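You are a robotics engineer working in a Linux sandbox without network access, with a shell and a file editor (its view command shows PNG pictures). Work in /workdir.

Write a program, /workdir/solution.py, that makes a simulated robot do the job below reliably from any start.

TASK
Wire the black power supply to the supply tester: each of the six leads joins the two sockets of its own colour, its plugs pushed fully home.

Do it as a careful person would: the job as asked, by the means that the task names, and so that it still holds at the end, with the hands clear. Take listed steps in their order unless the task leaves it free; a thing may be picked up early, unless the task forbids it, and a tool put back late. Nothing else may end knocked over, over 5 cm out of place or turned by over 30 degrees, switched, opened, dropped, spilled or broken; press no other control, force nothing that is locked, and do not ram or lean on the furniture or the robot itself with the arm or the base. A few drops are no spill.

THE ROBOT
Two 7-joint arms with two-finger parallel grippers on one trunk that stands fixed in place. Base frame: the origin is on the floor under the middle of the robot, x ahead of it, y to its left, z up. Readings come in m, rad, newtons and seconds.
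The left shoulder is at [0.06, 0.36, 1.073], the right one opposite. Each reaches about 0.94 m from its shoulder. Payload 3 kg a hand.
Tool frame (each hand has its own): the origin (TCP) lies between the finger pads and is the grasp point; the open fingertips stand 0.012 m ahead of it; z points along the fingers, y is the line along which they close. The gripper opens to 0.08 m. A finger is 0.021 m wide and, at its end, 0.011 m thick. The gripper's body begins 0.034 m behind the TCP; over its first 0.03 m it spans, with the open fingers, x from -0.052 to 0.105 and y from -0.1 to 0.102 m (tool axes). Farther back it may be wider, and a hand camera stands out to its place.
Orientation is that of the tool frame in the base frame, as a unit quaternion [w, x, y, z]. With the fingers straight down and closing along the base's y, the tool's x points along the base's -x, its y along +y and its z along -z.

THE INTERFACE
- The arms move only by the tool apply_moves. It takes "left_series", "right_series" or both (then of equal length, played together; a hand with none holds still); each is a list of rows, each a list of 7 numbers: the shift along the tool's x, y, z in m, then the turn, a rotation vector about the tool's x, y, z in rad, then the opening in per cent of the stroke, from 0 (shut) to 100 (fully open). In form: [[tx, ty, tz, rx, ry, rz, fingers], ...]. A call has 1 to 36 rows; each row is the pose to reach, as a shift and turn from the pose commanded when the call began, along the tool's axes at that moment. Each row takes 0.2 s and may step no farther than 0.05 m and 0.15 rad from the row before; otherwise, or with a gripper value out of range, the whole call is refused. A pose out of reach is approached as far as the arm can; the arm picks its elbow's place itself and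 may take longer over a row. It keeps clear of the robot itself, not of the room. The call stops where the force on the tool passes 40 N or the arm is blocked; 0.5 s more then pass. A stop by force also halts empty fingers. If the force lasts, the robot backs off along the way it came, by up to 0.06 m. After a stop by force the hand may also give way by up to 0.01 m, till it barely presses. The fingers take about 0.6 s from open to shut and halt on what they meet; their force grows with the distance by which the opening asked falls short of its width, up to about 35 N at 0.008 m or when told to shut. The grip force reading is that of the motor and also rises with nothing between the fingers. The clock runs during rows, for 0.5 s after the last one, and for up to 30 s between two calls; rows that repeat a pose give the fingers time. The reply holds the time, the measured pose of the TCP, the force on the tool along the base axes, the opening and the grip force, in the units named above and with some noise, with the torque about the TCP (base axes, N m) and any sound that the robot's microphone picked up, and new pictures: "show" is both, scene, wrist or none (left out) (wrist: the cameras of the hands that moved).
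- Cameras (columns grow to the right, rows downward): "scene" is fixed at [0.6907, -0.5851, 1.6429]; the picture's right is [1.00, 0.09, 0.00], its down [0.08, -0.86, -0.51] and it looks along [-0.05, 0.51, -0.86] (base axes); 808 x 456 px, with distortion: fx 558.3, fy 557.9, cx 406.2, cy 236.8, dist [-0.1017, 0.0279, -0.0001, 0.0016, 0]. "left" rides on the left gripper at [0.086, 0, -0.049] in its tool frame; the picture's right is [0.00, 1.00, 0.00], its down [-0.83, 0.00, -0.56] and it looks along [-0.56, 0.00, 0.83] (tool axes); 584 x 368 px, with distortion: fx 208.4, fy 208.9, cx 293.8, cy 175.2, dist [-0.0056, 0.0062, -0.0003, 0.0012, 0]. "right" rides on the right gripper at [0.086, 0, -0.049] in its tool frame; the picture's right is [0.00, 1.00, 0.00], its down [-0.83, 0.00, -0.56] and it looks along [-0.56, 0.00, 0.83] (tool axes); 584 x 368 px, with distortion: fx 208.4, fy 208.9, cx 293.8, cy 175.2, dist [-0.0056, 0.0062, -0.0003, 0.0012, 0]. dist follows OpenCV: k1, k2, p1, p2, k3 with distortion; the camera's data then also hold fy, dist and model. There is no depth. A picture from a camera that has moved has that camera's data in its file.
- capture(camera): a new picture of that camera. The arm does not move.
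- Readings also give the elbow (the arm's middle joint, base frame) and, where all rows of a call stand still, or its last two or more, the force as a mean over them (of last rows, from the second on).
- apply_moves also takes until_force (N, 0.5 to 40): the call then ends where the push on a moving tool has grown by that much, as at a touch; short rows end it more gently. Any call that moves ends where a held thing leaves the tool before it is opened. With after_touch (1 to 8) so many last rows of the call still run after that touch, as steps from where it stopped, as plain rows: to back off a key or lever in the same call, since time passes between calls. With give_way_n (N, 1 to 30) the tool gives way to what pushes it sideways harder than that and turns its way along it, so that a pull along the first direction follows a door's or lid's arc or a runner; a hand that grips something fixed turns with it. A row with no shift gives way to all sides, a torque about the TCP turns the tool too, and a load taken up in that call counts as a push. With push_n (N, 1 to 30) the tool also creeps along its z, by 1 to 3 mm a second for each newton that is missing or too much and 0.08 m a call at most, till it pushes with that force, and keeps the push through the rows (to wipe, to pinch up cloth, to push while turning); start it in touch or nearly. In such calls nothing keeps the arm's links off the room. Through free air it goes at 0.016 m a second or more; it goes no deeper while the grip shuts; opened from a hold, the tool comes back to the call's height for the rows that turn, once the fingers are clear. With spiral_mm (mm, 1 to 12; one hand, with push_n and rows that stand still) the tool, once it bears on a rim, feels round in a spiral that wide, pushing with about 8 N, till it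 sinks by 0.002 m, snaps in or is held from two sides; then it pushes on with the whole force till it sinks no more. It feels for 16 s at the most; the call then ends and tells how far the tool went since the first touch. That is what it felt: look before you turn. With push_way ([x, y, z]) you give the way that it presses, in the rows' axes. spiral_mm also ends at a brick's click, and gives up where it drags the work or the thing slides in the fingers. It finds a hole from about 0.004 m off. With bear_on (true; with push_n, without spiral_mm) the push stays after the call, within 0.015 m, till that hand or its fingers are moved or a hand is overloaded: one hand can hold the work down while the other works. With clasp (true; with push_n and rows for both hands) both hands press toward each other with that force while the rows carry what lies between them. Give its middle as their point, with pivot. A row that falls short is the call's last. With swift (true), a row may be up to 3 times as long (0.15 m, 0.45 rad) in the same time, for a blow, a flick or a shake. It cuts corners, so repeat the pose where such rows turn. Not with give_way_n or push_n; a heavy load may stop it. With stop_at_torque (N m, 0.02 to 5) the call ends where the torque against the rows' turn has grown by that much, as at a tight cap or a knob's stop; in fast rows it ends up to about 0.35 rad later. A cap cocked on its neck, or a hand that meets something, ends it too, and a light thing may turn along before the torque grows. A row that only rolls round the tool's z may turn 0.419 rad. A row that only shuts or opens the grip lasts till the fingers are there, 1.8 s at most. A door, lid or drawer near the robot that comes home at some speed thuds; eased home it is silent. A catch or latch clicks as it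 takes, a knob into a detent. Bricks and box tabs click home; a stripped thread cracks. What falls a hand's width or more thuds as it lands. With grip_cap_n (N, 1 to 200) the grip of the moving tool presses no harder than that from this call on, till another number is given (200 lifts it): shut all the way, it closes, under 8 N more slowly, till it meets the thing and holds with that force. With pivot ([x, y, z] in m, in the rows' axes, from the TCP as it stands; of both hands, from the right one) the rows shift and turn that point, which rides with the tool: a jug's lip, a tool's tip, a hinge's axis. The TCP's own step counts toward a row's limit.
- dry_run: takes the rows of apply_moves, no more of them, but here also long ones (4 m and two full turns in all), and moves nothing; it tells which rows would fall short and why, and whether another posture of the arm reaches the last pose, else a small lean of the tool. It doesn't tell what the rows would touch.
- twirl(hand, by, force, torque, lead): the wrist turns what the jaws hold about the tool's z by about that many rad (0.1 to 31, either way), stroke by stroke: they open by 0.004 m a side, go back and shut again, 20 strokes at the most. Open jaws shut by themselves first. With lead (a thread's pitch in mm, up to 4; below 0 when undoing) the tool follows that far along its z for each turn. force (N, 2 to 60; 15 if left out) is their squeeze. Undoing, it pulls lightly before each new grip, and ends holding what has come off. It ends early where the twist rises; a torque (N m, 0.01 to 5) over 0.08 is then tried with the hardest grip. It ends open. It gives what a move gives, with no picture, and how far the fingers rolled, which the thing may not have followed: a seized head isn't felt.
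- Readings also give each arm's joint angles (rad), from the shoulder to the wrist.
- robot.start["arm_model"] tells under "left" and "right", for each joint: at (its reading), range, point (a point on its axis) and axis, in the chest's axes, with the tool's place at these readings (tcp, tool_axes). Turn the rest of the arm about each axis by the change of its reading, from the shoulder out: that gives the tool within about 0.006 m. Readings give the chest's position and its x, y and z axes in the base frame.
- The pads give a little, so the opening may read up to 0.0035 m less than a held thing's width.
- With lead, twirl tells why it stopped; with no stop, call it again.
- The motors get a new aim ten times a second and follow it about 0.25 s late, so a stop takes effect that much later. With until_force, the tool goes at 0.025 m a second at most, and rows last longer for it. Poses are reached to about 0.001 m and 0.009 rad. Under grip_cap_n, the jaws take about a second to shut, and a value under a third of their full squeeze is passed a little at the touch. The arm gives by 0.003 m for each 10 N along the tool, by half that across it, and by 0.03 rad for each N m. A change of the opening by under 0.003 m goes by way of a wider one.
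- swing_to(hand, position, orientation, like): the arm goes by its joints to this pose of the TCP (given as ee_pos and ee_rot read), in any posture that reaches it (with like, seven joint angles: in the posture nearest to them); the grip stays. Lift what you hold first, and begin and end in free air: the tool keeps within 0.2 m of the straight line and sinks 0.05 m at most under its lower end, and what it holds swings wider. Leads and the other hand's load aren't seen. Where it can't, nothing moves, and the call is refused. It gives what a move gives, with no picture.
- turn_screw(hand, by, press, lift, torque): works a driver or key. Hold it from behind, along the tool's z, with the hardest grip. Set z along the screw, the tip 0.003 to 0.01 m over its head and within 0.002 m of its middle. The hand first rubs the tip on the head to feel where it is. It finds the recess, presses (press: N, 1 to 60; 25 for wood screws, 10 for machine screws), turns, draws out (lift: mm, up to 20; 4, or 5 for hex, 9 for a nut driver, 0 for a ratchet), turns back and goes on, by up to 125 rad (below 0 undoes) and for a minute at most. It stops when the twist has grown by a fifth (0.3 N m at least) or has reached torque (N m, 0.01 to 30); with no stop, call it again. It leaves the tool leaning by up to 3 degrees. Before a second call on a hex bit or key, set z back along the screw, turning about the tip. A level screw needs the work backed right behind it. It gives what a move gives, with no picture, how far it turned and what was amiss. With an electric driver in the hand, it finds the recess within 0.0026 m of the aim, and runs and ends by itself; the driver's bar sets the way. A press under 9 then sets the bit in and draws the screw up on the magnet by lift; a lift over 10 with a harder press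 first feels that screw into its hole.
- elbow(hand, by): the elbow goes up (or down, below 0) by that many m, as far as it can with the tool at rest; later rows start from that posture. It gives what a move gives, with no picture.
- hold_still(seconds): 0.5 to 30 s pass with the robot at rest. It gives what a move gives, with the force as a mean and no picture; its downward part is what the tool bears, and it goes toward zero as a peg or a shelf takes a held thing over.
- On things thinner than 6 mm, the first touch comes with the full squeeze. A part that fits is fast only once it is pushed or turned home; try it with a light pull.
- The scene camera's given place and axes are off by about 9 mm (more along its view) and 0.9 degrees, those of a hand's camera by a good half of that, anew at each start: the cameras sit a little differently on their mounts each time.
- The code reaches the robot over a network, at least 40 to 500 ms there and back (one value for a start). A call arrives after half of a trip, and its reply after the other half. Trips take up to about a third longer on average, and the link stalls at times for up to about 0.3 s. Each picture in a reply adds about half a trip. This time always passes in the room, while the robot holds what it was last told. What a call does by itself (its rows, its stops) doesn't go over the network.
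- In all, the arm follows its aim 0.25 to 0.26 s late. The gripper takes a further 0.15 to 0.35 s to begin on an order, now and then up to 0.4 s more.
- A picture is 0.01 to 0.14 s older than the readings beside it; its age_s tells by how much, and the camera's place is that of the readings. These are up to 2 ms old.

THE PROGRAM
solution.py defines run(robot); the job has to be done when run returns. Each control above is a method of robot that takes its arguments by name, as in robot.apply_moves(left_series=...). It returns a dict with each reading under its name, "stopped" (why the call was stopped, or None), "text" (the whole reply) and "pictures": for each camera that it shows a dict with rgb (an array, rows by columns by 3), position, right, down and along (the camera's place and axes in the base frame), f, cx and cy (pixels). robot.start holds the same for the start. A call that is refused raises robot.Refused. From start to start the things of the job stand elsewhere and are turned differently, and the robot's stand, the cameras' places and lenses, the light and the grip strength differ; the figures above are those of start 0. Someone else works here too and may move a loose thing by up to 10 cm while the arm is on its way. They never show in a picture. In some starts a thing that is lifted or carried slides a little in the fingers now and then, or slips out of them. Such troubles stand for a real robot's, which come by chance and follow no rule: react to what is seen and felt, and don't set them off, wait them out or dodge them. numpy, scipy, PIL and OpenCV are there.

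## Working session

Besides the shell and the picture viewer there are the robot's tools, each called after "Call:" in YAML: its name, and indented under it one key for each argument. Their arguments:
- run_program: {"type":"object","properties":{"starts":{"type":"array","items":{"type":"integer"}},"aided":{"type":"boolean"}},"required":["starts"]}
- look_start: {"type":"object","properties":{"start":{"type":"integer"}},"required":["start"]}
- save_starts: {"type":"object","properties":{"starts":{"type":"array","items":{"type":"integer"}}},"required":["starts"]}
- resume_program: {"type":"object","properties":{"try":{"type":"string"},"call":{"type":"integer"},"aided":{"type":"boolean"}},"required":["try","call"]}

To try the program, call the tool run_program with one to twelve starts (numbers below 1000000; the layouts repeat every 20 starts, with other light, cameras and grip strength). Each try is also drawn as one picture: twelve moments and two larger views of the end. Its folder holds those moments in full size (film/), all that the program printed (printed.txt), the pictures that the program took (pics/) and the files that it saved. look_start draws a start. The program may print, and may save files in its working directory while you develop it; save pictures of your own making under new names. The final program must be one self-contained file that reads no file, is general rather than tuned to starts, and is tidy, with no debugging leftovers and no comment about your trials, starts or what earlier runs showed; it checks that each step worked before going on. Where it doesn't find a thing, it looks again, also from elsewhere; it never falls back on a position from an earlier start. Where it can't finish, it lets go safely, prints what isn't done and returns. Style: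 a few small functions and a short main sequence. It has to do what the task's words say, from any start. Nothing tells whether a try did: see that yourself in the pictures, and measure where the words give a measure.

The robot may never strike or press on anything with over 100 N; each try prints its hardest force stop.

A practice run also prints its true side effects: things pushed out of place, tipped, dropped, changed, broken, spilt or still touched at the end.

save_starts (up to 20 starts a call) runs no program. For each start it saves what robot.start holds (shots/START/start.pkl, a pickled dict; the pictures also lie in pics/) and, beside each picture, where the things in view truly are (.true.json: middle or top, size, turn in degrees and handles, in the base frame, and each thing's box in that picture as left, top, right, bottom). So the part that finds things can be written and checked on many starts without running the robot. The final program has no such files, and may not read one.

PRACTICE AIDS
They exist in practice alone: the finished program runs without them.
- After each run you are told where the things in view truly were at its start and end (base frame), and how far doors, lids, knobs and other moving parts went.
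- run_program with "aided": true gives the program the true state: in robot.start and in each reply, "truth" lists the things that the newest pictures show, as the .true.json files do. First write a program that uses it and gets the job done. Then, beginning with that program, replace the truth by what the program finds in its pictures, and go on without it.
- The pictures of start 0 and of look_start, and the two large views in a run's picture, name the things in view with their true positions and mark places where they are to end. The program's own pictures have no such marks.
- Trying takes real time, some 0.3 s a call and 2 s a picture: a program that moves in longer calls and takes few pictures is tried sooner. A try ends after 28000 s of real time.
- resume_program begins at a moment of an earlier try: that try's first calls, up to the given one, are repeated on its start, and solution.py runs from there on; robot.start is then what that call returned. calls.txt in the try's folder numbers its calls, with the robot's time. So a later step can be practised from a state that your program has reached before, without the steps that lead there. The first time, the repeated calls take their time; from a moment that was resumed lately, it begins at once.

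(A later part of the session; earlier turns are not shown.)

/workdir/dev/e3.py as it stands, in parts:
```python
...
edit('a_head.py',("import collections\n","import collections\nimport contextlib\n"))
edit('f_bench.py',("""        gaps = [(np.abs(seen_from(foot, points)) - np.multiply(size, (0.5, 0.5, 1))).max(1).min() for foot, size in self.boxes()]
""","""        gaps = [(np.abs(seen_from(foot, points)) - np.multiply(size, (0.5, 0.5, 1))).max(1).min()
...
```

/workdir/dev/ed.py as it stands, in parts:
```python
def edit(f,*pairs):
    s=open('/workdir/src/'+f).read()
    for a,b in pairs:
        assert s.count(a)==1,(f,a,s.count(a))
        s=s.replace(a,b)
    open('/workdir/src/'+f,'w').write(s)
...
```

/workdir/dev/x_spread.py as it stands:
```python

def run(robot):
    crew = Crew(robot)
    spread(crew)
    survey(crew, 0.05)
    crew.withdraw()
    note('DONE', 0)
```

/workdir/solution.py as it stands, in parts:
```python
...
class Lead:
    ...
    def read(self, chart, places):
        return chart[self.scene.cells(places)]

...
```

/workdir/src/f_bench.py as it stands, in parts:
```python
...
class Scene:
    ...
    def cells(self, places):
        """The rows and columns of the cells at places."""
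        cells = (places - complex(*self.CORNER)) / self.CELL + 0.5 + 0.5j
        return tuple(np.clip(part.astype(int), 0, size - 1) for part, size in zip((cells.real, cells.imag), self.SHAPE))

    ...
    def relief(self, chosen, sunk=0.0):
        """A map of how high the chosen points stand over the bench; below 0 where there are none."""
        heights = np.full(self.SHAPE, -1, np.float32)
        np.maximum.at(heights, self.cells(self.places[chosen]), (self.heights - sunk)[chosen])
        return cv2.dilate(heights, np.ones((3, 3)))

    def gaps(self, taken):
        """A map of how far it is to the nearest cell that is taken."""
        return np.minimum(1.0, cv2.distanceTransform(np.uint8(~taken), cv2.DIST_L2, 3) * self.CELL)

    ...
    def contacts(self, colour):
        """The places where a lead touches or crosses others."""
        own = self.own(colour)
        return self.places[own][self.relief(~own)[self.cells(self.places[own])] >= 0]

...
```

```bash
cd /workdir; cat src/a_head.py src/b_arm.py src/g_crew.py
```

```text
"""Wire the power supply to the supply tester with six colour-coded leads.

Poses are 4x4 matrices in the base frame. A plug, a socket and a panel have x pointing the way a
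plug goes in, y to the left and z up; a plug's origin is the front of its body, so a plug that is
home has the pose of its socket. The hand holds a plug by its sides, leaning back with its camera
ahead, which keeps the palm off the panel and the camera above the device.
"""
import collections
import contextlib
import functools
import itertools

import cv2
import numpy as np
from scipy import fft, ndimage
from scipy.optimize import least_squares
from scipy.spatial import cKDTree
from scipy.spatial.transform import Rotation

LOWER, UPPER = ("white", "blue", "green"), ("yellow", "purple", "red")  # the supply's rows; the upper bars the lower
COLOURS = LOWER + UPPER
HUES = dict(blue=220, green=135, red=2, yellow=48, purple=272)
MAT_TINT = np.array([0.83, 1.0, 0.95])
BARE, HIDDEN = -1, -2
BENCH_HEIGHT = 0.74  # nominal; measured from the sockets

WIDTH = dict(white=0.045, blue=0.016, green=0.016, red=0.023, yellow=0.020, purple=0.023)
NOSE_HEIGHT = dict(white=0.0085, blue=0.0085, green=0.0085, red=0.006, yellow=0.0085, purple=0.006)
CABLE = dict(white=0.006, blue=0.004, green=0.004, red=0.004, yellow=0.004, purple=0.004)
BODY, NOSE, FAN, THICK = 0.024, 0.009, 0.012, 0.015
PLUG, LEAD, STEP = NOSE + BODY + FAN, 0.495, 0.008  # lengths of a plug, a whole lead and a step along it
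SHORT = 12  # steps from a plug's nose within which its cable is stiff enough to carry it
FRAME_RIM, FRAME_HEIGHT = 0.005, 0.023

# Depth, width and height of each device, and its sockets as (y, z) on the panel.
DEVICES = dict(
    supply=dict(size=(0.14, 0.148, 0.085), sockets=dict(
        white=(0.045, 0.0255), blue=(-0.0115, 0.0255), green=(-0.0525, 0.0255),
        yellow=(0.048, 0.0655), red=(0.0, 0.0655), purple=(-0.048, 0.0655))),
    tester=dict(size=(0.16, 0.286, 0.108), sockets=dict(
        white=(0.1125, 0.0355), blue=(0.0555, 0.0355), yellow=(0.0135, 0.0355),
        red=(-0.0285, 0.0355), green=(-0.0705, 0.0355), purple=(-0.1125, 0.0355))))
TRAY_HEIGHT, WALL = 0.04, 0.17  # the wall's least distance behind the panels

# The palm, the camera and the housing opposite it, each as its ranges of x, y and z in the tool frame.
HAND = np.array([[(-0.0315, 0.0315), (-0.103, 0.103), (-0.11, -0.034)],
                 [(0.078, 0.105), (-0.022, 0.022), (-0.09, -0.034)],
                 [(-0.052, -0.031), (-0.025, 0.025), (-0.08, -0.034)]])
WRIST = np.array([(0.13 * np.cos(turn), 0.13 * np.sin(turn), -0.17) for turn in np.arange(0, 6.2, 0.26)])  # the ring it may fill
FINGER_HALF, FINGER_THICK, FINGER_TIP = 0.0105, 0.0145, 0.012
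KNEE = 0.0125  # how much thicker a finger is further up
FINGER_ROOM = FINGER_THICK + 0.002  # the gap that a finger needs, as the pictures measure it
CARRY, SAFE = 0.11, 0.15  # heights of the tool over the bench
TOUR = ((-0.13, 0.06, 15), (-0.19, 0.14, 30), (-0.3, 0.03, 30), (-0.22, -0.13, 20), (-0.14, -0.08, 15))  # x, y, tilt
ROCKING = ((0, 0, 0), (0.1, 0, 0), (0.12, 0, 0), (0.1, 0, 0), (0, 0.06, 0), (0, -0.12, 0),
           (-0.3, 0.06, 0), (-0.04, 0, 0.003), (0, 0, 0.003), (0.25, 0, -0.005))  # steps of leaning back, turning and rising


class Setback(Exception):
    """A step did not work out; the caller looks again and retries."""


TROUBLE = (Setback, ValueError, IndexError)  # the last two arise where pictures show too little to compute with


# ---------------------------------------------------------------- geometry

def pose(position=(0, 0, 0), turn=(0, 0, 0)):
    matrix = np.eye(4)
    matrix[:3, :3] = Rotation.from_rotvec(turn).as_matrix()
    matrix[:3, 3] = position
    return matrix


def shift(x=0.0, y=0.0, z=0.0):
    return pose((x, y, z))


def level(position, heading):
    return pose(position, (0, 0, heading))


def heading_of(matrix):
    return np.arctan2(matrix[1, 0], matrix[0, 0])


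def vector_of(matrix):
    return np.r_[matrix[:3, 3], Rotation.from_matrix(matrix[:3, :3]).as_rotvec()]


def nudged(matrix, step):
    return matrix @ pose(step[:3], step[3:6])


def raised(matrix, height):
    return shift(z=max(0.0, height - matrix[2, 3])) @ matrix


def distance(a, b):
    return np.linalg.norm(a[:3, 3] - b[:3, 3])


def between(a, b):
    return np.linalg.inv(a) @ b


def carry(matrix, points):
    return np.asarray(points, float) @ matrix[:3, :3].T + matrix[:3, 3]


def seen_from(matrix, points):
    return carry(np.linalg.inv(matrix), points)


def grid(*axes):
    return np.array(list(itertools.product(*axes)), float)


def ramp(value, full, none):
    """1 at full and beyond, falling to 0 at none."""
    return np.clip((value - none) / (full - none), 0, 1)


def lean(tilt):
    """The tool pointing down with its camera ahead, leaning back by tilt (degrees)."""
    return pose(turn=Rotation.from_euler("YX", (-tilt, 180), degrees=True).as_rotvec())


def path(start, end, stride, turn):
    """Evenly spaced poses after start, up to end, at most stride (m) and turn (rad) apart."""
    step = vector_of(between(start, end))
    count = max(1, int(np.ceil(max(np.linalg.norm(step[:3]) / stride, np.linalg.norm(step[3:]) / turn))))
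    return [nudged(start, step * k / count) for k in range(1, count + 1)]


# ---------------------------------------------------------------- arms

class Chain:
    """Kinematics of one arm, solved for many poses at once."""

    def __init__(self, start, side):
        model, chest = start["arm_model"][side], np.array(start["chest position"])
        self.zero, self.limits = np.array(model["at"]), np.array(model["range"])
        self.points, self.axes = np.array(model["point"]) + chest, np.array(model["axis"])
        self.tip, self.tool = np.array(model["tcp"]) + chest, np.array(model["tool_axes"]).T

    def forward(self, joints):
        """Tool position and axes, and the points and axes of the joints, for rows of angles."""
        turn, offset = np.tile(np.eye(3), (len(joints), 1, 1)), np.zeros((len(joints), 3))
        points, axes = [], []
        for point, axis, angle in zip(self.points, self.axes, (joints - self.zero).T):
            points.append(turn @ point + offset)
            axes.append(turn @ axis)
            turn = turn @ Rotation.from_rotvec(np.outer(angle, axis)).as_matrix()
            offset = points[-1] - turn @ point
        return turn @ self.tip + offset, turn @ self.tool, np.stack(points, 1), np.stack(axes, 1)

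    def solve(self, goals, joints, rounds=40):
        """Joint angles for each goal, and the room (rad) they leave; below 0 if out of reach."""
        low, high = self.limits.T
        for k in range(rounds):
            tip, tool, points, axes = self.forward(joints)
            twist = Rotation.from_matrix(goals[:, :3, :3] @ tool.transpose(0, 2, 1)).as_rotvec()
            error = np.c_[goals[:, :3, 3] - tip, 0.3 * twist]
            columns = np.concatenate([np.cross(axes, tip[:, None] - points), 0.3 * axes], 2)
            jacobian = columns.transpose(0, 2, 1)
            inverse = columns @ np.linalg.inv(jacobian @ columns + 1e-4 * np.eye(6))
            ease = 0.2 * (np.exp((low - joints) / 0.25) - np.exp((joints - high) / 0.25))
            ease[:, 2] -= 0.04 * joints[:, 2]
            ease *= k < rounds - 5
            step = ease + (inverse @ (error[..., None] - jacobian @ ease[..., None]))[..., 0]
            step /= np.maximum(1, np.abs(step).max(1, keepdims=True) / 0.3)
            joints = np.clip(joints + step, low, high)
        room = np.minimum(joints - low, high - joints).min(1)
        room = np.minimum(room, joints[:, 3] - 0.5)
        room = np.minimum(room, 1.4 - np.abs(joints[:, 2]))
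        return joints, np.where(np.linalg.norm(error, axis=1) < 0.001, room, -1.0)

    def postures(self, goals):
        """Solutions for each goal from each way of twisting the wrist: (goals, ways, ...)."""
        seeds = np.array([(0, 0.7, 0, 1.8, *wrist) for wrist in
                          ((-1, 0.7, -1), (1, 0.7, -1), (-1, 0.7, -2.9), (1, 0.7, 1.4), (2.3, -0.3, 0.9), (-2, -0.3, -1.5))])
        joints, room = self.solve(np.repeat(goals, len(seeds), 0), np.tile(seeds, (len(goals), 1)))
        return joints.reshape(len(goals), -1, 7), room.reshape(len(goals), -1)

    def follow(self, joints, poses):
        """Where rows of angles end up along a chain of poses, and the least room on the way."""
        least = np.full(len(joints), np.inf)
        for start, end in zip(poses, poses[1:]):
            for goal in path(start, end, 0.1, 0.3):
                joints, room = self.solve(np.tile(goal, (len(joints), 1, 1)), joints, 12)
                least = np.minimum(least, room)
        return joints, least


class Arm:
    """One arm with its gripper and camera."""

    def __init__(self, robot, side):
        self.robot, self.side, self.reply = robot, side, robot.start
        self.chain = Chain(robot.start, side)
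        self.aim, self.opening = self.pose, 0.08
        self.mount = np.zeros(6)
        self.calibrated = False

    def reading(self, name):
        return np.array(self.reply[f"{self.side}_{name}"], float)

    @property
    def pose(self):
        turn = Rotation.from_quat(np.roll(self.reading("ee_rot"), -1))
        return pose(self.reading("ee_pos"), turn.as_rotvec())

    def heard(self, sound):
        return sound in str(self.reply.get("heard"))

    def order(self, control, **arguments):
        try:
            self.reply = getattr(self.robot, control)(**arguments)
        except self.robot.Refused as refusal:
            raise Setback(f"the {self.side} arm refused a move: {refusal}")

    def rows(self, poses):
        fingers = float(np.clip(self.opening / 0.0008, 0, 100))
        return {f"{self.side}_series": [[*vector_of(between(self.aim, p)).tolist(), fingers] for p in poses]}

    def move(self, *goals, stride=0.045, rest=0, **options):
        """Go through the goals in straight lines; tells whether the last one was commanded."""
        poses = []
        for start, end in zip((self.aim,) + goals, goals):
            poses += path(start, end, stride, min(0.14, 5 * stride + 0.02))
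        poses += poses[-1:] * rest
        for first in range(0, len(poses), 36):
            part = poses[first:first + 36]
            self.order("apply_moves", **self.rows(part), **options)
            if self.reply["stopped"] or "push_n" in options:
                self.aim = self.pose
                return False
            self.aim = part[-1]
        return True

    def go(self, *goals, **options):
        if not self.move(*goals, **options):
            raise Setback(f"the {self.side} arm was stopped: {self.reply['stopped']}")

    def settle(self, goal):
        """Trim away what the joints' friction leaves between the tool and its goal."""
        for _ in range(3):
            if distance(self.pose, goal) > 0.008:
                raise Setback(f"the {self.side} arm fell short of its goal")
            if distance(self.pose, goal) > 0.0004:
                self.go(self.aim @ between(self.pose, goal), rest=1)

    def relax(self):
        """Give way to the force on the tool."""
        self.move(pose(0.0002 * self.reading("ft_force")) @ self.aim)
        self.aim = self.pose

    def grip(self, opening):
        self.opening = opening
        if not self.move(self.aim, rest=2):
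            self.move(shift(z=0.001) @ self.aim, rest=2)
        return float(self.reading("width"))

    def swing(self, goal, joints):
        turn = np.roll(Rotation.from_matrix(goal[:3, :3]).as_quat(), 1)
        self.order("swing_to", hand=self.side, position=goal[:3, 3].tolist(), orientation=turn.tolist(), like=joints.tolist())
        self.aim = self.pose if self.reply["stopped"] else goal

    def look(self, *goals, **options):
        """Go through the goals, come to rest and take a picture."""
        if goals:
            self.go(*goals, **options)
        self.go(self.aim, show="wrist")
        return View(self.reply["pictures"][self.side], self.mount, self.pose, self.reading("width"))


# ---------------------------------------------------------------- two arms at one bench

class Reach:
    """The different postures in which the arms reach each of some poses with room to spare."""

    def __init__(self, arms, poses):
        self.ways = []
        for arm in arms:
            joints, room = arm.chain.postures(poses)
            repeated = np.triu(np.abs(joints[:, :, None] - joints[:, None]).max(3) < 0.4, 1).any(1)
            self.ways += [(arm.chain, *way) for way in zip(joints.swapaxes(0, 1), ((room > 0.08) & ~repeated).T)]
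        self.found = np.any([usable for _, _, usable in self.ways], 0)

    def onward(self, starts, goals):
        """Whether an arm can go on from the poses with these numbers to the goals."""
        fine = np.zeros(len(goals), bool)
        for chain, joints, usable in self.ways:
            rows = np.flatnonzero(usable[starts] & ~fine)
            if len(rows):
                fine[rows] = chain.solve(goals[rows], joints[starts[rows]], 16)[1] > 0.06
        return fine


class Crew:
    """Both arms; one works over the bench while the other waits by its shoulder."""

    LOOKOUTS = ((0.45, 0.0, 0.0), (0.45, -0.3, 1.2), (0.45, -0.3, -1.2), (0.35, -0.1, 2.4))
    SIGHTS = ((-0.16, 0.05, 0.13, -22, 45), (-0.16, -0.05, 0.13, 22, 45), (-0.15, 0.0, 0.10, 0, 55),
              (-0.21, 0.05, 0.16, 0, 40), (-0.17, 0.0, 0.22, 0, 25))

    def __init__(self, robot):
        self.arms = [Arm(robot, side) for side in ("left", "right")]
        self.active, self.scene, self.whereabouts = None, None, {}
        pictures = robot.start["pictures"]
        views = [View(pictures[arm.side], arm.mount, arm.pose) for arm in self.arms[::-1]]
        self.bench = Bench(self.find_tester(views + [View(pictures["scene"])]))

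    def find_tester(self, views):
        """A first idea of where the tester stands, from the given pictures or else from further ones."""
        arm = self.arms[1]
        more = (arm.look(level((x, y, 1.2), turn) @ pose(turn=(0, np.pi, 0))) for x, y, turn in self.LOOKOUTS)
        for view in itertools.chain(views, more):
            panel, score = search_panel(view, "tester", BENCH_HEIGHT)
            if score > 0.7:
                return panel
        raise Setback("the tester is nowhere to be seen")

    def aloft(self, tool):
        """The tool drawn up and away from the wall, where the arm can swing."""
        back = min(0.0, -0.12 - self.bench.local(tool)[0, 3])
        return pose(back * self.bench.frame[:3, 0]) @ raised(tool, self.bench.height + 0.22)

    def route(self, start, goal):
        if distance(start, goal) < 0.001:
            return [goal]
        return [raised(tool, self.bench.height + SAFE) for tool in (start, goal)] + [goal]

    def plan(self, poses, arms=None):
        """The arm that best follows a chain of poses, and the posture it must swing to first, if any."""
        options = []
        for arm in sorted(arms or self.arms, key=lambda arm: arm is not self.active):
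            entry = self.aloft(poses[0])
            starts, room = (part[0] for part in arm.chain.postures(entry[None]))
            joints, least = arm.chain.follow(starts, [entry, poses[0]])
            ways = list(zip(starts, joints, np.minimum(room, least), [0.1 * (arm is self.active)] * len(starts)))
            if arm is self.active:
                joints, least = arm.chain.follow(arm.reading("joint angles")[None], [arm.aim] + self.route(arm.aim, poses[0]))
                ways.append((None, joints[0], least[0], 0.2))
            ways = [way for way in ways if way[2] > 0.02]
            ahead = arm.chain.follow(np.array([way[1] for way in ways]), poses)[1] if ways else []
            options += [(min(room, least, 0.3) + bonus, arm, start)
                        for (start, _, room, bonus), least in zip(ways, ahead) if least > 0.02]
            if options and max(option[0] for option in options) > 0.3:
                break
        return max(options, key=lambda option: option[0])[1:] if options else None

    def withdraw(self):
        """Lift the working hand clear of the leads."""
        if self.active:
            self.active.move(raised(self.active.aim, self.bench.height + SAFE))
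            self.active.opening = 0.08

    def park(self, arm):
        postures = np.array([[turn, -0.8, 0, 2.35, 0, 1.55, -0.8] for turn in np.arange(-0.6, 1.3, 0.1)])
        tips, tools = arm.chain.forward(postures)[:2]
        k = np.argmax(carry(np.linalg.inv(self.bench.frame), tips)[:, 0] < -0.04)
        arm.move(raised(arm.aim, self.bench.height + SAFE), self.aloft(arm.aim))
        arm.swing(pose(tips[k], Rotation.from_matrix(tools[k]).as_rotvec()), postures[k])

    def travel(self, arm, start, goal):
        """Take an arm to a goal, by way of a swing to the start posture if there is one."""
        if arm is not self.active:
            self.park(self.arms[arm is self.arms[0]])
            self.active = arm
        if start is not None:
            arm.move(raised(arm.aim, self.bench.height + SAFE), self.aloft(arm.aim))
            arm.swing(self.aloft(goal), start)
        arm.go(*self.route(arm.aim, goal))
        note("travel", arm.side, start is not None, distance(arm.pose, goal), arm.reading("joint angles").round(1))
        if distance(arm.pose, goal) > 0.01:
            raise Setback(f"the {arm.side} arm fell short of its goal")
        if self.bench.flat(arm.reading("elbow")).real > WALL - 0.12:
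            note("ELBOW", self.bench.flat(arm.reading("elbow")).real)
            arm.order("elbow", hand=arm.side, by=0.1)
            note("ELBOW then", self.bench.flat(arm.reading("elbow")).real, distance(arm.pose, goal), arm.reading("joint angles").round(1))

    def approach(self, poses):
        """Bring a suitable arm, its camera measured, to the first pose of a chain; None if none can follow it."""
        plan = self.plan(poses)
        if plan and not plan[0].calibrated:
            self.calibrate(plan[0])
            plan = self.plan(poses)
        if plan:
            self.travel(*plan, poses[0])
            return plan[0]

    def calibrate(self, arm):
        """Look at the panels from several sides to learn how the hand's camera sits."""
        bench, views = self.bench, []
        middle = np.clip(bench.local(pose(arm.chain.points[0]))[1, 3] - 0.45, 0.07, 0.17)
        for x, y, z, turn, tilt in self.SIGHTS:
            goal = bench.frame @ level((x, middle + y, z), np.radians(turn)) @ lean(tilt)
            plan = self.plan([goal], [arm])
            if plan:
                self.travel(*plan, goal)
                views.append(arm.look())
        if len(views) < 2:
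            raise Setback(f"the {arm.side} arm cannot get a look at the panels")
        for device in DEVICES:
            panel, score = max((search_panel(view, device, bench.height) for view in views), key=lambda match: match[1])
            if score > 0.7 or device not in bench.panels and score > 0.4:
                bench.panels[device] = panel
        if len(bench.panels) < len(DEVICES):
            raise Setback("the supply is nowhere to be seen")
        panels, error = fit_mount(views, bench.panels, bench.filled, not any(a.calibrated for a in self.arms))
        note("mount", arm.side, len(views), arm.mount, error, [vector_of(p)[[0, 1, 2, 5]].round(4) for p in panels.values()])
        if error > 0.34:
            arm.mount[:] = 0
            raise Setback(f"the {arm.side} camera's pictures of the panels do not agree")
        bench.panels, arm.calibrated = panels, True
```

```bash
cd /workdir/dev; cat > /tmp/e1.py <<'E'
from ed import *
edit('f_bench.py',("""        return self.places[own][self.relief(~own)[self.cells(self.places[own])] >= 0]""","""        return self.places[own][self.gaps(self.relief(~own) >= 0)[self.cells(self.places[own])] < 0.007]"""))
E
PYTHONPATH=. python /tmp/e1.py; cd ..; dev/mk; cd dev; cat lib.py | head -60; ls ../runs | tail -15; for s in 60 64 65 66 70 72 73 74 75 76 77 79; do grep -m2 -E "SURVEY" ../runs/023_start$s/notes.txt | tr '\n' ' '; echo; done
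```

```text
import os,glob,sys,pickle,json,time
sys.path.insert(0,'/workdir/dev')
from mont import mont
exec(compile(''.join(open(f).read() for f in sorted(glob.glob('/workdir/src/[a-z]_*.py'))),'sol','exec'))
PAL=np.array([dict(white=[255,255,255],blue=[40,90,255],green=[0,200,0],red=[255,0,0],yellow=[255,220,0],purple=[170,50,220])[c] for c in COLOURS]+[[90,40,40],[30,30,30]],np.uint8)
def note(*a): print(*a)
def truth_error(*a): return ''
def labimg(v): return PAL[v.labels]
def start(i): return pickle.load(open(f'/workdir/shots/{i}/start.pkl','rb'))
def rpose(r,h):
    return pose(r[h+'_ee_pos'],Rotation.from_quat(np.roll(r[h+'_ee_rot'],-1)).as_rotvec())
def loadlog(run):
    L=[e for f in sorted(glob.glob(f'/workdir/runs/{run}/log*.pkl')) for e in pickle.load(open(f,'rb'))]
    for e in L: e['pic']=dict(e['pic'],rgb=cv2.imdecode(e['pic']['rgb'],1))
    return L
def view_of(e,mount=None): return View(e['pic'],e['mount'] if mount is None else mount,e['tool'],e['width'])
def truth_plugs(truth,colour):
    return [level(t['centre'],np.radians(t['yaw']+90))@shift(0.0125) for t in truth if t['name']==colour+' plug']
def draw_plug(img,v,colour,plug,k=1,col=(0,255,255)):
    for part in plug_parts(colour):
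        h=cv2.convexHull(np.round((v.project(carry(plug,part))*k+(k-1)/2)*16).astype(np.int32))
        cv2.polylines(img,[h],True,col,1,cv2.LINE_AA,4)
class FakeRobot:
    def __init__(s,i): s.start=start(i%20)
def fake_crew(i,tester,supply,filled=()):
    c=Crew(FakeRobot(i)); c.bench.panels=dict(tester=level(tester[:3],tester[3]),supply=level(supply[:3],supply[3])); c.bench.filled=set(filled); return c
np.set_printoptions(suppress=True,linewidth=200,precision=3)
def draw_scene(scene,trails=(),plugs=(),tools=(),k=1000):
    F=scene.bench.frame; pts=seen_from(F,scene.points); col=scene.colours.astype(int)
    im=np.zeros((int(.48*k)+int(.13*k),int(.82*k),3),np.uint8)+40
    px=lambda p:(int((0.41-p[1])*k),int((0.13-p[0])*k))
    o=np.argsort(pts[:,2])
    for p,c in zip(pts[o],col[o]):
        s=0.45+0.55*min(1,p[2]/0.05)
        cv2.circle(im,px(p),1,(PAL[c]*s).tolist(),-1)
        cv2.circle(im,(px(p)[0],int((.6-p[2])*k)),1,PAL[c].tolist(),-1)
    for foot,size in scene.bench.cases():
        c=seen_from(F,carry(foot,np.array([(-.5,-.5,0),(.5,-.5,0),(.5,.5,0),(-.5,.5,0)])*size))
        cv2.polylines(im,[np.array([px(p) for p in c])],True,(150,150,150),1)
    for t in trails:
        for p in seen_from(F,t): cv2.circle(im,px(p),1,(0,255,255),-1)
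        cv2.circle(im,px(seen_from(F,t)[0]),4,(0,255,255),1)
    for colour,plug in plugs:
        for part in plug_parts(colour)[:3]:
            cv2.polylines(im,[cv2.convexHull(np.array([px(p) for p in seen_from(F,carry(plug,part))],np.int32))],True,(255,128,0),1)
    for tool,op in tools:
        for part in finger_parts(op)[::2]:
            cv2.polylines(im,[cv2.convexHull(np.array([px(p) for p in seen_from(F,carry(tool,part))],np.int32))],True,(255,0,255),1)
    return im
def load_scene(run,k,L=None):
    L=L or loadlog(run); S=pickle.load(open(f'/workdir/runs/{run}/scenes.pkl','rb'))[k]
    P=S['panels']; crew=fake_crew(int(run.split('start')[1]),vector_of(P['tester'])[[0,1,2,5]],vector_of(P['supply'])[[0,1,2,5]],S['filled'])
    crew.bench.tray=S['tray']
    return crew,Scene(crew.bench,[view_of(L[i]) for i in S['views']])
def plan_note(*a): pass
def draw_rod(im,z,col,k=1000,th=1):
    cv2.polylines(im,[np.c_[(0.41-z.imag)*k,(0.13-z.real)*k].astype(np.int32)],False,col,th,cv2.LINE_AA)
def draw_plan(crew,lead,move):
    b=crew.bench; rod=lead.rod
    tools=[(move.route[0],move.opening),(move.route[-1],.004)] if isinstance(move,Haul) else []
022_start3
022_start7
022_start9
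023_start60
023_start64
023_start65
023_start66
023_start70
023_start72
023_start73
023_start74
023_start75
023_start76
023_start77
023_start79
[27 49 v13] SURVEY 0.15 0.2 1.0 left [79 188 v25] SURVEY 0.0675 0.0 1.0 right 
[25 44 v12] SURVEY 0.15 0.15 1.0 left [56 117 v19] SURVEY 0.0675 0.15 1.0 left 
[25 48 v12] SURVEY 0.15 0.15 1.0 left [56 125 v19] SURVEY 0.0675 0.15 1.0 left 
[25 45 v12] SURVEY 0.15 0.15 1.0 left [56 122 v19] SURVEY 0.0676 0.15 1.0 left 
[23 41 v11] SURVEY 0.15 0.2 1.0 left [72 170 v23] SURVEY 0.0674 0.0 1.0 right 
[25 57 v12] SURVEY 0.15 0.15 1.0 left [56 150 v19] SURVEY 0.0675 0.15 1.0 left 
[25 44 v12] SURVEY 0.15 0.15 1.0 left [59 121 v19] SURVEY 0.0675 0.05 1.0 left 
[23 39 v11] SURVEY 0.15 0.2 0.7 left [71 152 v23] SURVEY 0.0675 -0.05 1.0 right 
[25 45 v12] SURVEY 0.15 0.15 1.0 left [56 121 v19] SURVEY 0.0675 0.15 1.0 left 
[25 43 v12] SURVEY 0.15 0.15 1.0 left [56 116 v19] SURVEY 0.0675 0.05 1.0 left 
[25 46 v12] SURVEY 0.15 0.2 1.0 left [68 150 v23] SURVEY 0.0676 -0.05 1.0 right 
[25 41 v12] SURVEY 0.15 0.15 1.0 left [55 114 v19] SURVEY 0.0675 0.15 1.0 left 
```

```bash
cd /workdir; dev/mk dev/x_spread.py; python -c "import ast;ast.parse(open('solution.py').read())"
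```

```text
(no output)
```

Call:
run_program:
  starts: [0,4,5,6,7,10,11,14,15,16,17,19]
  aided: true

```text
start 0: the program ran to its end; ended at 526 s after 165 calls; force stops 0; side effects: none; picture: runs/024_start0/film.png
truly, at the start (base frame, m): white lead middle [0.411, 0.011, 0.744]; white plug middle [0.492, 0.112, 0.747], turned -54.0 degrees; white plug middle [0.533, 0.056, 0.747], turned -54.0 degrees; red lead middle [0.492, -0.114, 0.745]; red plug middle [0.549, -0.003, 0.747], turned -36.0 degrees; red plug middle [0.57, -0.021, 0.748], turned -29.0 degrees; blue lead middle [0.533, -0.125, 0.745]; blue plug middle [0.636, -0.053, 0.747], turned -64.0 degrees; blue plug middle [0.648, -0.089, 0.747], turned -61.0 degrees; purple lead middle [0.671, -0.201, 0.743]; purple plug middle [0.725, -0.088, 0.747], turned -36.0 degrees; purple plug middle [0.763, -0.116, 0.747], turned -36.0 degrees; yellow lead middle [0.739, -0.285, 0.743]; yellow plug middle [0.789, -0.171, 0.747], turned -34.0 degrees; yellow plug middle [0.826, -0.195, 0.747], turned -34.0 degrees; green lead middle [0.817, -0.351, 0.743]
truly, at the end (base frame, m): white lead middle [0.411, 0.011, 0.744]; white plug middle [0.492, 0.112, 0.747], turned -54.0 degrees; white plug middle [0.533, 0.056, 0.747], turned -54.0 degrees; red lead middle [0.575, -0.178, 0.747]; red plug middle [0.626, -0.061, 0.747], turned 152.0 degrees; red plug middle [0.603, -0.063, 0.753], turned -111.0 degrees; blue lead middle [0.514, -0.025, 0.755]; blue plug middle [0.636, -0.023, 0.748], turned -139.0 degrees; blue plug middle [0.632, 0.0, 0.748], turned 19.0 degrees; purple lead middle [0.671, -0.201, 0.743]; purple plug middle [0.725, -0.088, 0.747], turned -37.0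 degrees; purple plug middle [0.763, -0.116, 0.747], turned -36.0 degrees; yellow lead middle [0.739, -0.285, 0.743]; yellow plug middle [0.789, -0.171, 0.747], turned -34.0 degrees; yellow plug middle [0.826, -0.195, 0.747], turned -34.0 degrees; green lead middle [0.817, -0.351, 0.743]

start 4: the program ran to its end; ended at 383 s after 140 calls; force stops 0; side effects: none; picture: runs/024_start4/film.png
truly, at the start (base frame, m): white lead middle [0.352, -0.055, 0.744]; white plug middle [0.432, 0.048, 0.747], turned -53.0 degrees; white plug middle [0.473, -0.008, 0.747], turned -53.0 degrees; red lead middle [0.416, -0.181, 0.743]; red plug middle [0.504, -0.091, 0.747], turned -55.0 degrees; red plug middle [0.531, -0.13, 0.747], turned -55.0 degrees; blue lead middle [0.537, -0.21, 0.743]; blue plug middle [0.61, -0.111, 0.747], turned -46.0 degrees; blue plug middle [0.638, -0.139, 0.747], turned -46.0 degrees; purple lead middle [0.606, -0.306, 0.743]; purple plug middle [0.651, -0.189, 0.747], turned -32.0 degrees; purple plug middle [0.692, -0.215, 0.747], turned -32.0 degrees; yellow lead middle [0.803, -0.344, 0.75]; yellow plug middle [0.855, -0.234, 0.748], turned -32.0 degrees; yellow plug middle [0.892, -0.257, 0.747], turned -32.0 degrees; green lead middle [0.756, -0.416, 0.743]
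truly, at the end (base frame, m): white lead middle [0.352, -0.055, 0.744]; white plug middle [0.432, 0.048, 0.747], turned -53.0 degrees; white plug middle [0.473, -0.008, 0.747], turned -53.0 degrees; red lead middle [0.416, -0.181, 0.743]; red plug middle [0.504, -0.091, 0.747], turned -55.0 degrees; red plug middle [0.531, -0.13, 0.747], turned -55.0 degrees; blue lead middle [0.537, -0.21, 0.743]; blue plug middle [0.61, -0.111, 0.747], turned -46.0 degrees; blue plug middle [0.638, -0.139, 0.747], turned -46.0 degrees; purple lead middle [0.573, -0.299, 0.743]; purple plug middle [0.622, -0.179, 0.747], turned -40.0 degrees; purple plug middle [0.68, -0.23, 0.747], turned -38.0 degrees; yellow lead middle [0.801, -0.352, 0.746]; yellow plug middle [0.852, -0.241, 0.748], turned -33.0 degrees; yellow plug middle [0.891, -0.266, 0.747], turned -33.0 degrees; green lead middle [0.652, -0.402, 0.743]

start 5: the program ran to its end; ended at 473 s after 176 calls; force stops 0; side effects: none; picture: runs/024_start5/film.png
truly, at the start (base frame, m): white lead middle [0.365, -0.036, 0.744]; white plug middle [0.451, 0.062, 0.747], turned -57.0 degrees; white plug middle [0.489, 0.004, 0.747], turned -57.0 degrees; red lead middle [0.408, -0.164, 0.743]; red plug middle [0.5, -0.079, 0.747], turned -58.0 degrees; red plug middle [0.525, -0.119, 0.747], turned -58.0 degrees; blue lead middle [0.527, -0.223, 0.743]; blue plug middle [0.59, -0.117, 0.747], turned -40.0 degrees; blue plug middle [0.621, -0.142, 0.747], turned -40.0 degrees; purple lead middle [0.591, -0.288, 0.745]; purple plug middle [0.648, -0.173, 0.747], turned -36.0 degrees; purple plug middle [0.681, -0.207, 0.747], turned -36.0 degrees; yellow lead middle [0.61, -0.353, 0.745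]; yellow plug middle [0.7, -0.273, 0.748], turned -59.0 degrees; yellow plug middle [0.726, -0.301, 0.747], turned -57.0 degrees; green lead middle [0.685, -0.466, 0.743]
truly, at the end (base frame, m): white lead middle [0.365, -0.036, 0.744]; white plug middle [0.451, 0.062, 0.747], turned -57.0 degrees; white plug middle [0.489, 0.004, 0.747], turned -57.0 degrees; red lead middle [0.408, -0.164, 0.743]; red plug middle [0.5, -0.079, 0.747], turned -58.0 degrees; red plug middle [0.525, -0.119, 0.747], turned -58.0 degrees; blue lead middle [0.538, -0.167, 0.745]; blue plug middle [0.622, -0.087, 0.747], turned 138.0 degrees; blue plug middle [0.653, -0.137, 0.748], turned 92.0 degrees; purple lead middle [0.565, -0.359, 0.75]; purple plug middle [0.619, -0.272, 0.747], turned -59.0 degrees; purple plug middle [0.695, -0.298, 0.747], turned -47.0 degrees; yellow lead middle [0.52, -0.261, 0.745]; yellow plug middle [0.642, -0.222, 0.748], turned 123.0 degrees; yellow plug middle [0.602, -0.166, 0.747], turned 125.0 degrees; green lead middle [0.685, -0.466, 0.743]

start 6: the program ran to its end; ended at 459 s after 166 calls; force stops 0; side effects: none; picture: runs/024_start6/film.png
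truly, at the start (base frame, m): white lead middle [0.435, -0.02, 0.744]; white plug middle [0.475, 0.103, 0.747], turned -33.0 degrees; white plug middle [0.532, 0.065, 0.747], turned -33.0 degrees; red lead middle [0.51, -0.085, 0.745]; red plug middle [0.575, 0.025, 0.747], turned -38.0 degrees; red plug middle [0.599, -0.004, 0.747], turned -37.0 degrees; blue lead middle [0.532, -0.144, 0.745]; blue plug middle [0.627, -0.078, 0.748], turned -68.0 degrees; blue plug middle [0.648, -0.09, 0.747], turned -60.0 degrees; purple lead middle [0.638, -0.229, 0.743]; purple plug middle [0.695, -0.117, 0.747], turned -38.0 degrees; purple plug middle [0.732, -0.146, 0.747], turned -38.0 degrees; yellow lead middle [0.707, -0.297, 0.743]; yellow plug middle [0.765, -0.187, 0.747], turned -38.0 degrees; yellow plug middle [0.799, -0.214, 0.747], turned -38.0 degrees; green lead middle [0.796, -0.346, 0.743]
truly, at the end (base frame, m): white lead middle [0.435, -0.02, 0.744]; white plug middle [0.475, 0.103, 0.747], turned -33.0 degrees; white plug middle [0.532, 0.065, 0.747], turned -33.0 degrees; red lead middle [0.615, -0.148, 0.754]; red plug middle [0.553, -0.082, 0.749], turned 42.0 degrees; red plug middle [0.521, -0.064, 0.752], turned 76.0 degrees; blue lead middle [0.585, -0.171, 0.748]; blue plug middle [0.672, -0.093, 0.747], turned 146.0 degrees; blue plug middle [0.665, -0.074, 0.747], turned 134.0 degrees; purple lead middle [0.756, -0.374, 0.747]; purple plug middle [0.848, -0.291, 0.752], turned -48.0 degrees; purple plug middle [0.869, -0.32, 0.748], turned -63.0 degrees; yellow lead middle [0.707, -0.297, 0.743]; yellow plug middle [0.765, -0.187, 0.747], turned -38.0 degrees; yellow plug middle [0.799, -0.214, 0.747], turned -38.0 degrees; green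 lead middle [0.796, -0.346, 0.743]

start 7: the program ran to its end; ended at 631 s after 240 calls; force stops 0; side effects: none; picture: runs/024_start7/film.png
truly, at the start (base frame, m): white lead middle [0.367, -0.08, 0.744]; white plug middle [0.415, 0.041, 0.747], turned -37.0 degrees; white plug middle [0.47, -0.001, 0.747], turned -37.0 degrees; red lead middle [0.499, -0.163, 0.743]; red plug middle [0.523, -0.04, 0.747], turned -22.0 degrees; red plug middle [0.556, -0.054, 0.747], turned -17.0 degrees; blue lead middle [0.56, -0.171, 0.745]; blue plug middle [0.636, -0.074, 0.747], turned -46.0 degrees; blue plug middle [0.657, -0.096, 0.747], turned -44.0 degrees; purple lead middle [0.601, -0.256, 0.743]; purple plug middle [0.685, -0.163, 0.747], turned -53.0 degrees; purple plug middle [0.713, -0.2, 0.747], turned -53.0 degrees; yellow lead middle [0.803, -0.239, 0.743]; yellow plug middle [0.916, -0.195, 0.747], turned -72.0 degrees; yellow plug middle [0.929, -0.237, 0.747], turned -72.0 degrees; green lead middle [0.728, -0.382, 0.743]
truly, at the end (base frame, m): white lead middle [0.367, -0.08, 0.744]; white plug middle [0.415, 0.041, 0.747], turned -37.0 degrees; white plug middle [0.47, -0.001, 0.747], turned -37.0 degrees; red lead middle [0.552, -0.203, 0.743]; red plug middle [0.628, -0.113, 0.747], turned -56.0 degrees; red plug middle [0.667, -0.138, 0.747], turned -50.0 degrees; blue lead middle [0.477, -0.12, 0.744]; blue plug middle [0.51, 0.0, 0.748], turned -34.0 degrees; blue plug middle [0.543, -0.019, 0.747], turned -17.0 degrees; purple lead middle [0.602, -0.255, 0.743]; purple plug middle [0.688, -0.163, 0.747], turned -54.0 degrees; purple plug middle [0.714, -0.2, 0.747], turned -54.0 degrees; yellow lead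 middle [0.803, -0.239, 0.743]; yellow plug middle [0.916, -0.195, 0.747], turned -72.0 degrees; yellow plug middle [0.929, -0.237, 0.747], turned -72.0 degrees; green lead middle [0.728, -0.382, 0.743]

start 10: the program ran to its end; ended at 637 s after 233 calls; force stops 0; side effects: none; picture: runs/024_start10/film.png
truly, at the start (base frame, m): white lead middle [0.392, -0.113, 0.744]; white plug middle [0.462, -0.004, 0.747], turned -48.0 degrees; white plug middle [0.508, -0.055, 0.747], turned -48.0 degrees; red lead middle [0.556, -0.186, 0.743]; red plug middle [0.569, -0.069, 0.747], turned -24.0 degrees; red plug middle [0.609, -0.068, 0.747], turned -15.0 degrees; blue lead middle [0.568, -0.255, 0.745]; blue plug middle [0.635, -0.149, 0.748], turned -42.0 degrees; blue plug middle [0.671, -0.187, 0.747], turned -45.0 degrees; purple lead middle [0.656, -0.271, 0.743]; purple plug middle [0.725, -0.166, 0.747], turned -44.0 degrees; purple plug middle [0.759, -0.199, 0.747], turned -44.0 degrees; yellow lead middle [0.635, -0.336, 0.745]; yellow plug middle [0.705, -0.233, 0.747], turned -45.0 degrees; yellow plug middle [0.737, -0.264, 0.747], turned -44.0 degrees; green lead middle [0.749, -0.371, 0.743]
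truly, at the end (base frame, m): white lead middle [0.392, -0.113, 0.744]; white plug middle [0.462, -0.004, 0.747], turned -48.0 degrees; white plug middle [0.508, -0.055, 0.747], turned -48.0 degrees; red lead middle [0.556, -0.186, 0.743]; red plug middle [0.569, -0.069, 0.747], turned -24.0 degrees; red plug middle [0.608, -0.068, 0.747], turned -15.0 degrees; blue lead middle [0.622, -0.289, 0.743]; blue plug middle [0.66, -0.166, 0.747], turned -35.0 degrees; blue plug middle [0.683, -0.193, 0.747], turned -8.0 degrees; purple lead middle [0.745, -0.417, 0.746]; purple plug middle [0.806, -0.291, 0.747], turned -40.0 degrees; purple plug middle [0.868, -0.385, 0.747], turned -50.0 degrees; yellow lead middle [0.706, -0.41, 0.743]; yellow plug middle [0.709, -0.275, 0.747], turned -23.0 degrees; yellow plug middle [0.828, -0.339, 0.747], turned -44.0 degrees; green lead middle [0.749, -0.37, 0.743]

start 11: the program ran to its end; ended at 510 s after 180 calls; force stops 0; side effects: none; picture: runs/024_start11/film.png
truly, at the start (base frame, m): white lead middle [0.395, -0.094, 0.744]; white plug middle [0.477, 0.006, 0.747], turned -55.0 degrees; white plug middle [0.517, -0.051, 0.747], turned -55.0 degrees; red lead middle [0.507, -0.17, 0.743]; red plug middle [0.581, -0.068, 0.747], turned -47.0 degrees; red plug middle [0.613, -0.103, 0.747], turned -47.0 degrees; blue lead middle [0.581, -0.256, 0.745]; blue plug middle [0.646, -0.147, 0.747], turned -36.0 degrees; blue plug middle [0.656, -0.165, 0.748], turned -30.0 degrees; purple lead middle [0.641, -0.273, 0.745]; purple plug middle [0.723, -0.186, 0.747], turned -55.0 degrees; purple plug middle [0.757, -0.216, 0.747], turned -55.0 degrees; yellow lead middle [0.714, -0.333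, 0.743]; yellow plug middle [0.794, -0.238, 0.747], turned -50.0 degrees; yellow plug middle [0.822, -0.271, 0.747], turned -50.0 degrees; green lead middle [0.725, -0.409, 0.743]
truly, at the end (base frame, m): white lead middle [0.395, -0.094, 0.744]; white plug middle [0.477, 0.006, 0.747], turned -55.0 degrees; white plug middle [0.517, -0.051, 0.747], turned -55.0 degrees; red lead middle [0.662, -0.332, 0.747]; red plug middle [0.779, -0.272, 0.747], turned 130.0 degrees; red plug middle [0.735, -0.241, 0.747], turned 122.0 degrees; blue lead middle [0.652, -0.225, 0.745]; blue plug middle [0.735, -0.134, 0.748], turned 142.0 degrees; blue plug middle [0.718, -0.123, 0.748], turned 143.0 degrees; purple lead middle [0.534, -0.189, 0.743]; purple plug middle [0.599, -0.073, 0.747], turned -44.0 degrees; purple plug middle [0.657, -0.147, 0.747], turned -51.0 degrees; yellow lead middle [0.714, -0.332, 0.743]; yellow plug middle [0.795, -0.236, 0.747], turned -50.0 degrees; yellow plug middle [0.822, -0.271, 0.747], turned -50.0 degrees; green lead middle [0.725, -0.409, 0.743]

start 14: the program ran to its end; ended at 783 s after 255 calls; force stops 0; side effects: none; picture: runs/024_start14/film.png
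truly, at the start (base frame, m): white lead middle [0.37, -0.088, 0.744]; white plug middle [0.451, 0.013, 0.747], turned -54.0 degrees; white plug middle [0.492, -0.043, 0.747], turned -54.0 degrees; red lead middle [0.481, -0.253, 0.743]; red plug middle [0.523, -0.135, 0.747], turned -31.0 degrees; red plug middle [0.564, -0.159, 0.747], turned -31.0 degrees; blue lead middle [0.527, -0.204, 0.75]; blue plug middle [0.615, -0.124, 0.748], turned -54.0 degrees; blue plug middle [0.639, -0.156, 0.747], turned -54.0 degrees; purple lead middle [0.579, -0.309, 0.743]; purple plug middle [0.669, -0.221, 0.747], turned -57.0 degrees; purple plug middle [0.695, -0.261, 0.747], turned -57.0 degrees; yellow lead middle [0.697, -0.379, 0.743]; yellow plug middle [0.768, -0.276, 0.747], turned -45.0 degrees; yellow plug middle [0.799, -0.307, 0.747], turned -45.0 degrees; green lead middle [0.813, -0.428, 0.743]
truly, at the end (base frame, m): white lead middle [0.372, -0.088, 0.744]; white plug middle [0.452, 0.013, 0.747], turned -54.0 degrees; white plug middle [0.492, -0.04, 0.747], turned -52.0 degrees; red lead middle [0.483, -0.248, 0.743]; red plug middle [0.53, -0.127, 0.747], turned -29.0 degrees; red plug middle [0.565, -0.159, 0.747], turned -30.0 degrees; blue lead middle [0.383, -0.144, 0.749]; blue plug middle [0.439, -0.036, 0.747], turned -40.0 degrees; blue plug middle [0.502, -0.089, 0.747], turned -49.0 degrees; purple lead middle [0.572, -0.296, 0.743]; purple plug middle [0.621, -0.177, 0.747], turned -43.0 degrees; purple plug middle [0.691, -0.236, 0.747], turned -45.0 degrees; yellow lead middle [0.724, -0.461, 0.745]; yellow plug middle [0.721, -0.325, 0.748], turned -21.0 degrees; yellow plug middle [0.826, -0.375, 0.747], turned -28.0 degrees;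 green lead middle [0.695, -0.376, 0.743]

start 15: the program ran to its end; ended at 483 s after 170 calls; force stops 0; side effects: none; picture: runs/024_start15/film.png
truly, at the start (base frame, m): white lead middle [0.489, -0.023, 0.745]; white plug middle [0.497, 0.105, 0.747], turned -21.0 degrees; white plug middle [0.564, 0.084, 0.747], turned -19.0 degrees; red lead middle [0.47, -0.099, 0.744]; red plug middle [0.557, -0.008, 0.748], turned -55.0 degrees; red plug middle [0.589, -0.056, 0.747], turned -59.0 degrees; blue lead middle [0.594, -0.133, 0.743]; blue plug middle [0.666, -0.033, 0.747], turned -45.0 degrees; blue plug middle [0.694, -0.061, 0.747], turned -45.0 degrees; purple lead middle [0.633, -0.234, 0.743]; purple plug middle [0.688, -0.121, 0.747], turned -37.0 degrees; purple plug middle [0.726, -0.15, 0.747], turned -37.0 degrees; yellow lead middle [0.722, -0.249, 0.743]; yellow plug middle [0.814, -0.165, 0.747], turned -58.0 degrees; yellow plug middle [0.837, -0.202, 0.747], turned -58.0 degrees; green lead middle [0.813, -0.356, 0.743]
truly, at the end (base frame, m): white lead middle [0.588, -0.03, 0.748]; white plug middle [0.573, 0.091, 0.764], turned -160.0 degrees; white plug middle [0.583, 0.09, 0.748], turned 168.0 degrees; red lead middle [0.458, -0.061, 0.745]; red plug middle [0.546, 0.035, 0.747], turned 152.0 degrees; red plug middle [0.477, 0.065, 0.748], turned 155.0 degrees; blue lead middle [0.587, -0.151, 0.745]; blue plug middle [0.668, -0.063, 0.747], turned -42.0 degrees; blue plug middle [0.684, -0.074, 0.751], turned -47.0 degrees; purple lead middle [0.625, -0.222, 0.743]; purple plug middle [0.683, -0.106, 0.747], turned -43.0 degrees; purple plug middle [0.744, -0.169, 0.747], turned -47.0 degrees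; yellow lead middle [0.723, -0.25, 0.743]; yellow plug middle [0.814, -0.165, 0.747], turned -58.0 degrees; yellow plug middle [0.837, -0.202, 0.747], turned -58.0 degrees; green lead middle [0.813, -0.356, 0.743]

start 16: the program ran to its end; ended at 236 s after 99 calls; force stops 0; side effects: none; picture: runs/024_start16/film.png
truly, at the start (base frame, m): white lead middle [0.396, 0.162, 0.744]; white plug middle [0.391, 0.292, 0.747], turned -13.0 degrees; white plug middle [0.458, 0.276, 0.747], turned -13.0 degrees; red lead middle [0.51, 0.223, 0.743]; red plug middle [0.474, 0.343, 0.747], turned -8.0 degrees; red plug middle [0.521, 0.337, 0.747], turned -8.0 degrees; blue lead middle [0.645, 0.204, 0.743]; blue plug middle [0.586, 0.313, 0.747], turned 20.0 degrees; blue plug middle [0.623, 0.326, 0.747], turned 20.0 degrees; purple lead middle [0.74, 0.222, 0.745]; purple plug middle [0.68, 0.331, 0.747], turned 17.0 degrees; purple plug middle [0.722, 0.347, 0.747], turned 19.0 degrees; yellow lead middle [0.797, 0.221, 0.744]; yellow plug middle [0.777, 0.344, 0.747], turned -1.0 degrees; yellow plug middle [0.817, 0.344, 0.747], turned 0.0 degrees; green lead middle [0.869, 0.206, 0.743]
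truly, at the end (base frame, m): white lead middle [0.396, 0.162, 0.744]; white plug middle [0.391, 0.292, 0.747], turned -13.0 degrees; white plug middle [0.458, 0.276, 0.747], turned -13.0 degrees; red lead middle [0.51, 0.223, 0.743]; red plug middle [0.474, 0.343, 0.747], turned -8.0 degrees; red plug middle [0.521, 0.337, 0.747], turned -8.0 degrees; blue lead middle [0.645, 0.204, 0.743]; blue plug middle [0.586, 0.313, 0.747], turned 20.0 degrees; blue plug middle [0.623, 0.326, 0.747], turned 20.0 degrees; purple lead middle [0.75, 0.222, 0.76]; purple plug middle [0.67, 0.319, 0.752], turned -53.0 degrees; purple plug middle [0.753, 0.348, 0.753], turned 90.0 degrees; yellow lead middle [0.794, 0.163, 0.746]; yellow plug middle [0.76, 0.296, 0.748], turned -10.0 degrees; yellow plug middle [0.895, 0.26, 0.747], turned -23.0 degrees; green lead middle [0.875, 0.204, 0.743]

start 17: the program ran to its end; ended at 404 s after 151 calls; force stops 0; side effects: none; picture: runs/024_start17/film.png
truly, at the start (base frame, m): white lead middle [0.313, -0.088, 0.744]; white plug middle [0.402, 0.006, 0.747], turned -59.0 degrees; white plug middle [0.438, -0.053, 0.747], turned -59.0 degrees; red lead middle [0.416, -0.208, 0.745]; red plug middle [0.49, -0.107, 0.747], turned -47.0 degrees; red plug middle [0.522, -0.142, 0.747], turned -48.0 degrees; blue lead middle [0.489, -0.171, 0.743]; blue plug middle [0.574, -0.08, 0.747], turned -52.0 degrees; blue plug middle [0.597, -0.112, 0.747], turned -52.0 degrees; purple lead middle [0.619, -0.289, 0.743]; purple plug middle [0.651, -0.168, 0.747], turned -26.0 degrees; purple plug middle [0.694, -0.188, 0.747], turned -26.0 degrees; yellow lead middle [0.644, -0.404, 0.745]; yellow plug middle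 [0.681, -0.283, 0.748], turned -28.0 degrees; yellow plug middle [0.718, -0.306, 0.748], turned -23.0 degrees; green lead middle [0.66, -0.412, 0.745]
truly, at the end (base frame, m): white lead middle [0.315, -0.078, 0.744]; white plug middle [0.391, 0.04, 0.747], turned -46.0 degrees; white plug middle [0.442, -0.052, 0.747], turned -58.0 degrees; red lead middle [0.449, -0.189, 0.744]; red plug middle [0.496, -0.067, 0.747], turned -51.0 degrees; red plug middle [0.594, -0.169, 0.747], turned -63.0 degrees; blue lead middle [0.489, -0.171, 0.743]; blue plug middle [0.574, -0.08, 0.747], turned -52.0 degrees; blue plug middle [0.597, -0.112, 0.747], turned -52.0 degrees; purple lead middle [0.619, -0.289, 0.743]; purple plug middle [0.651, -0.168, 0.747], turned -26.0 degrees; purple plug middle [0.694, -0.188, 0.747], turned -26.0 degrees; yellow lead middle [0.724, -0.469, 0.754]; yellow plug middle [0.716, -0.348, 0.75], turned 95.0 degrees; yellow plug middle [0.733, -0.348, 0.75], turned 55.0 degrees; green lead middle [0.731, -0.426, 0.753]

start 19: the program ran to its end; ended at 147 s after 68 calls; force stops 0; side effects: none; picture: runs/024_start19/film.png
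truly, at the start (base frame, m): white lead middle [0.314, -0.047, 0.744]; white plug middle [0.417, 0.032, 0.747], turned -68.0 degrees; white plug middle [0.443, -0.032, 0.747], turned -68.0 degrees; red lead middle [0.451, -0.164, 0.743]; red plug middle [0.512, -0.055, 0.747], turned -40.0 degrees; red plug middle [0.548, -0.085, 0.747], turned -40.0 degrees; blue lead middle [0.523, -0.204, 0.743]; blue plug middle [0.595, -0.104, 0.747], turned -45.0 degrees; blue plug middle [0.623, -0.132, 0.747], turned -45.0 degrees; purple lead middle [0.555, -0.262, 0.743]; purple plug middle [0.639, -0.169, 0.747], turned -53.0 degrees; purple plug middle [0.667, -0.207, 0.747], turned -53.0 degrees; yellow lead middle [0.698, -0.389, 0.743]; yellow plug middle [0.711, -0.265, 0.747], turned -16.0 degrees; yellow plug middle [0.753, -0.277, 0.747], turned -16.0 degrees; green lead middle [0.854, -0.397, 0.777]
truly, at the end (base frame, m): white lead middle [0.314, -0.047, 0.744]; white plug middle [0.417, 0.032, 0.747], turned -68.0 degrees; white plug middle [0.443, -0.032, 0.747], turned -68.0 degrees; red lead middle [0.451, -0.164, 0.743]; red plug middle [0.512, -0.055, 0.747], turned -40.0 degrees; red plug middle [0.548, -0.085, 0.747], turned -40.0 degrees; blue lead middle [0.523, -0.204, 0.743]; blue plug middle [0.595, -0.104, 0.747], turned -45.0 degrees; blue plug middle [0.623, -0.132, 0.747], turned -45.0 degrees; purple lead middle [0.555, -0.262, 0.743]; purple plug middle [0.639, -0.169, 0.747], turned -53.0 degrees; purple plug middle [0.667, -0.207, 0.747], turned -53.0 degrees; yellow lead middle [0.698, -0.389, 0.743]; yellow plug middle [0.711, -0.265, 0.747], turned -16.0 degrees; yellow plug middle [0.753, -0.277, 0.747], turned -16.0 degrees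; green lead middle [0.854, -0.397, 0.777]
```

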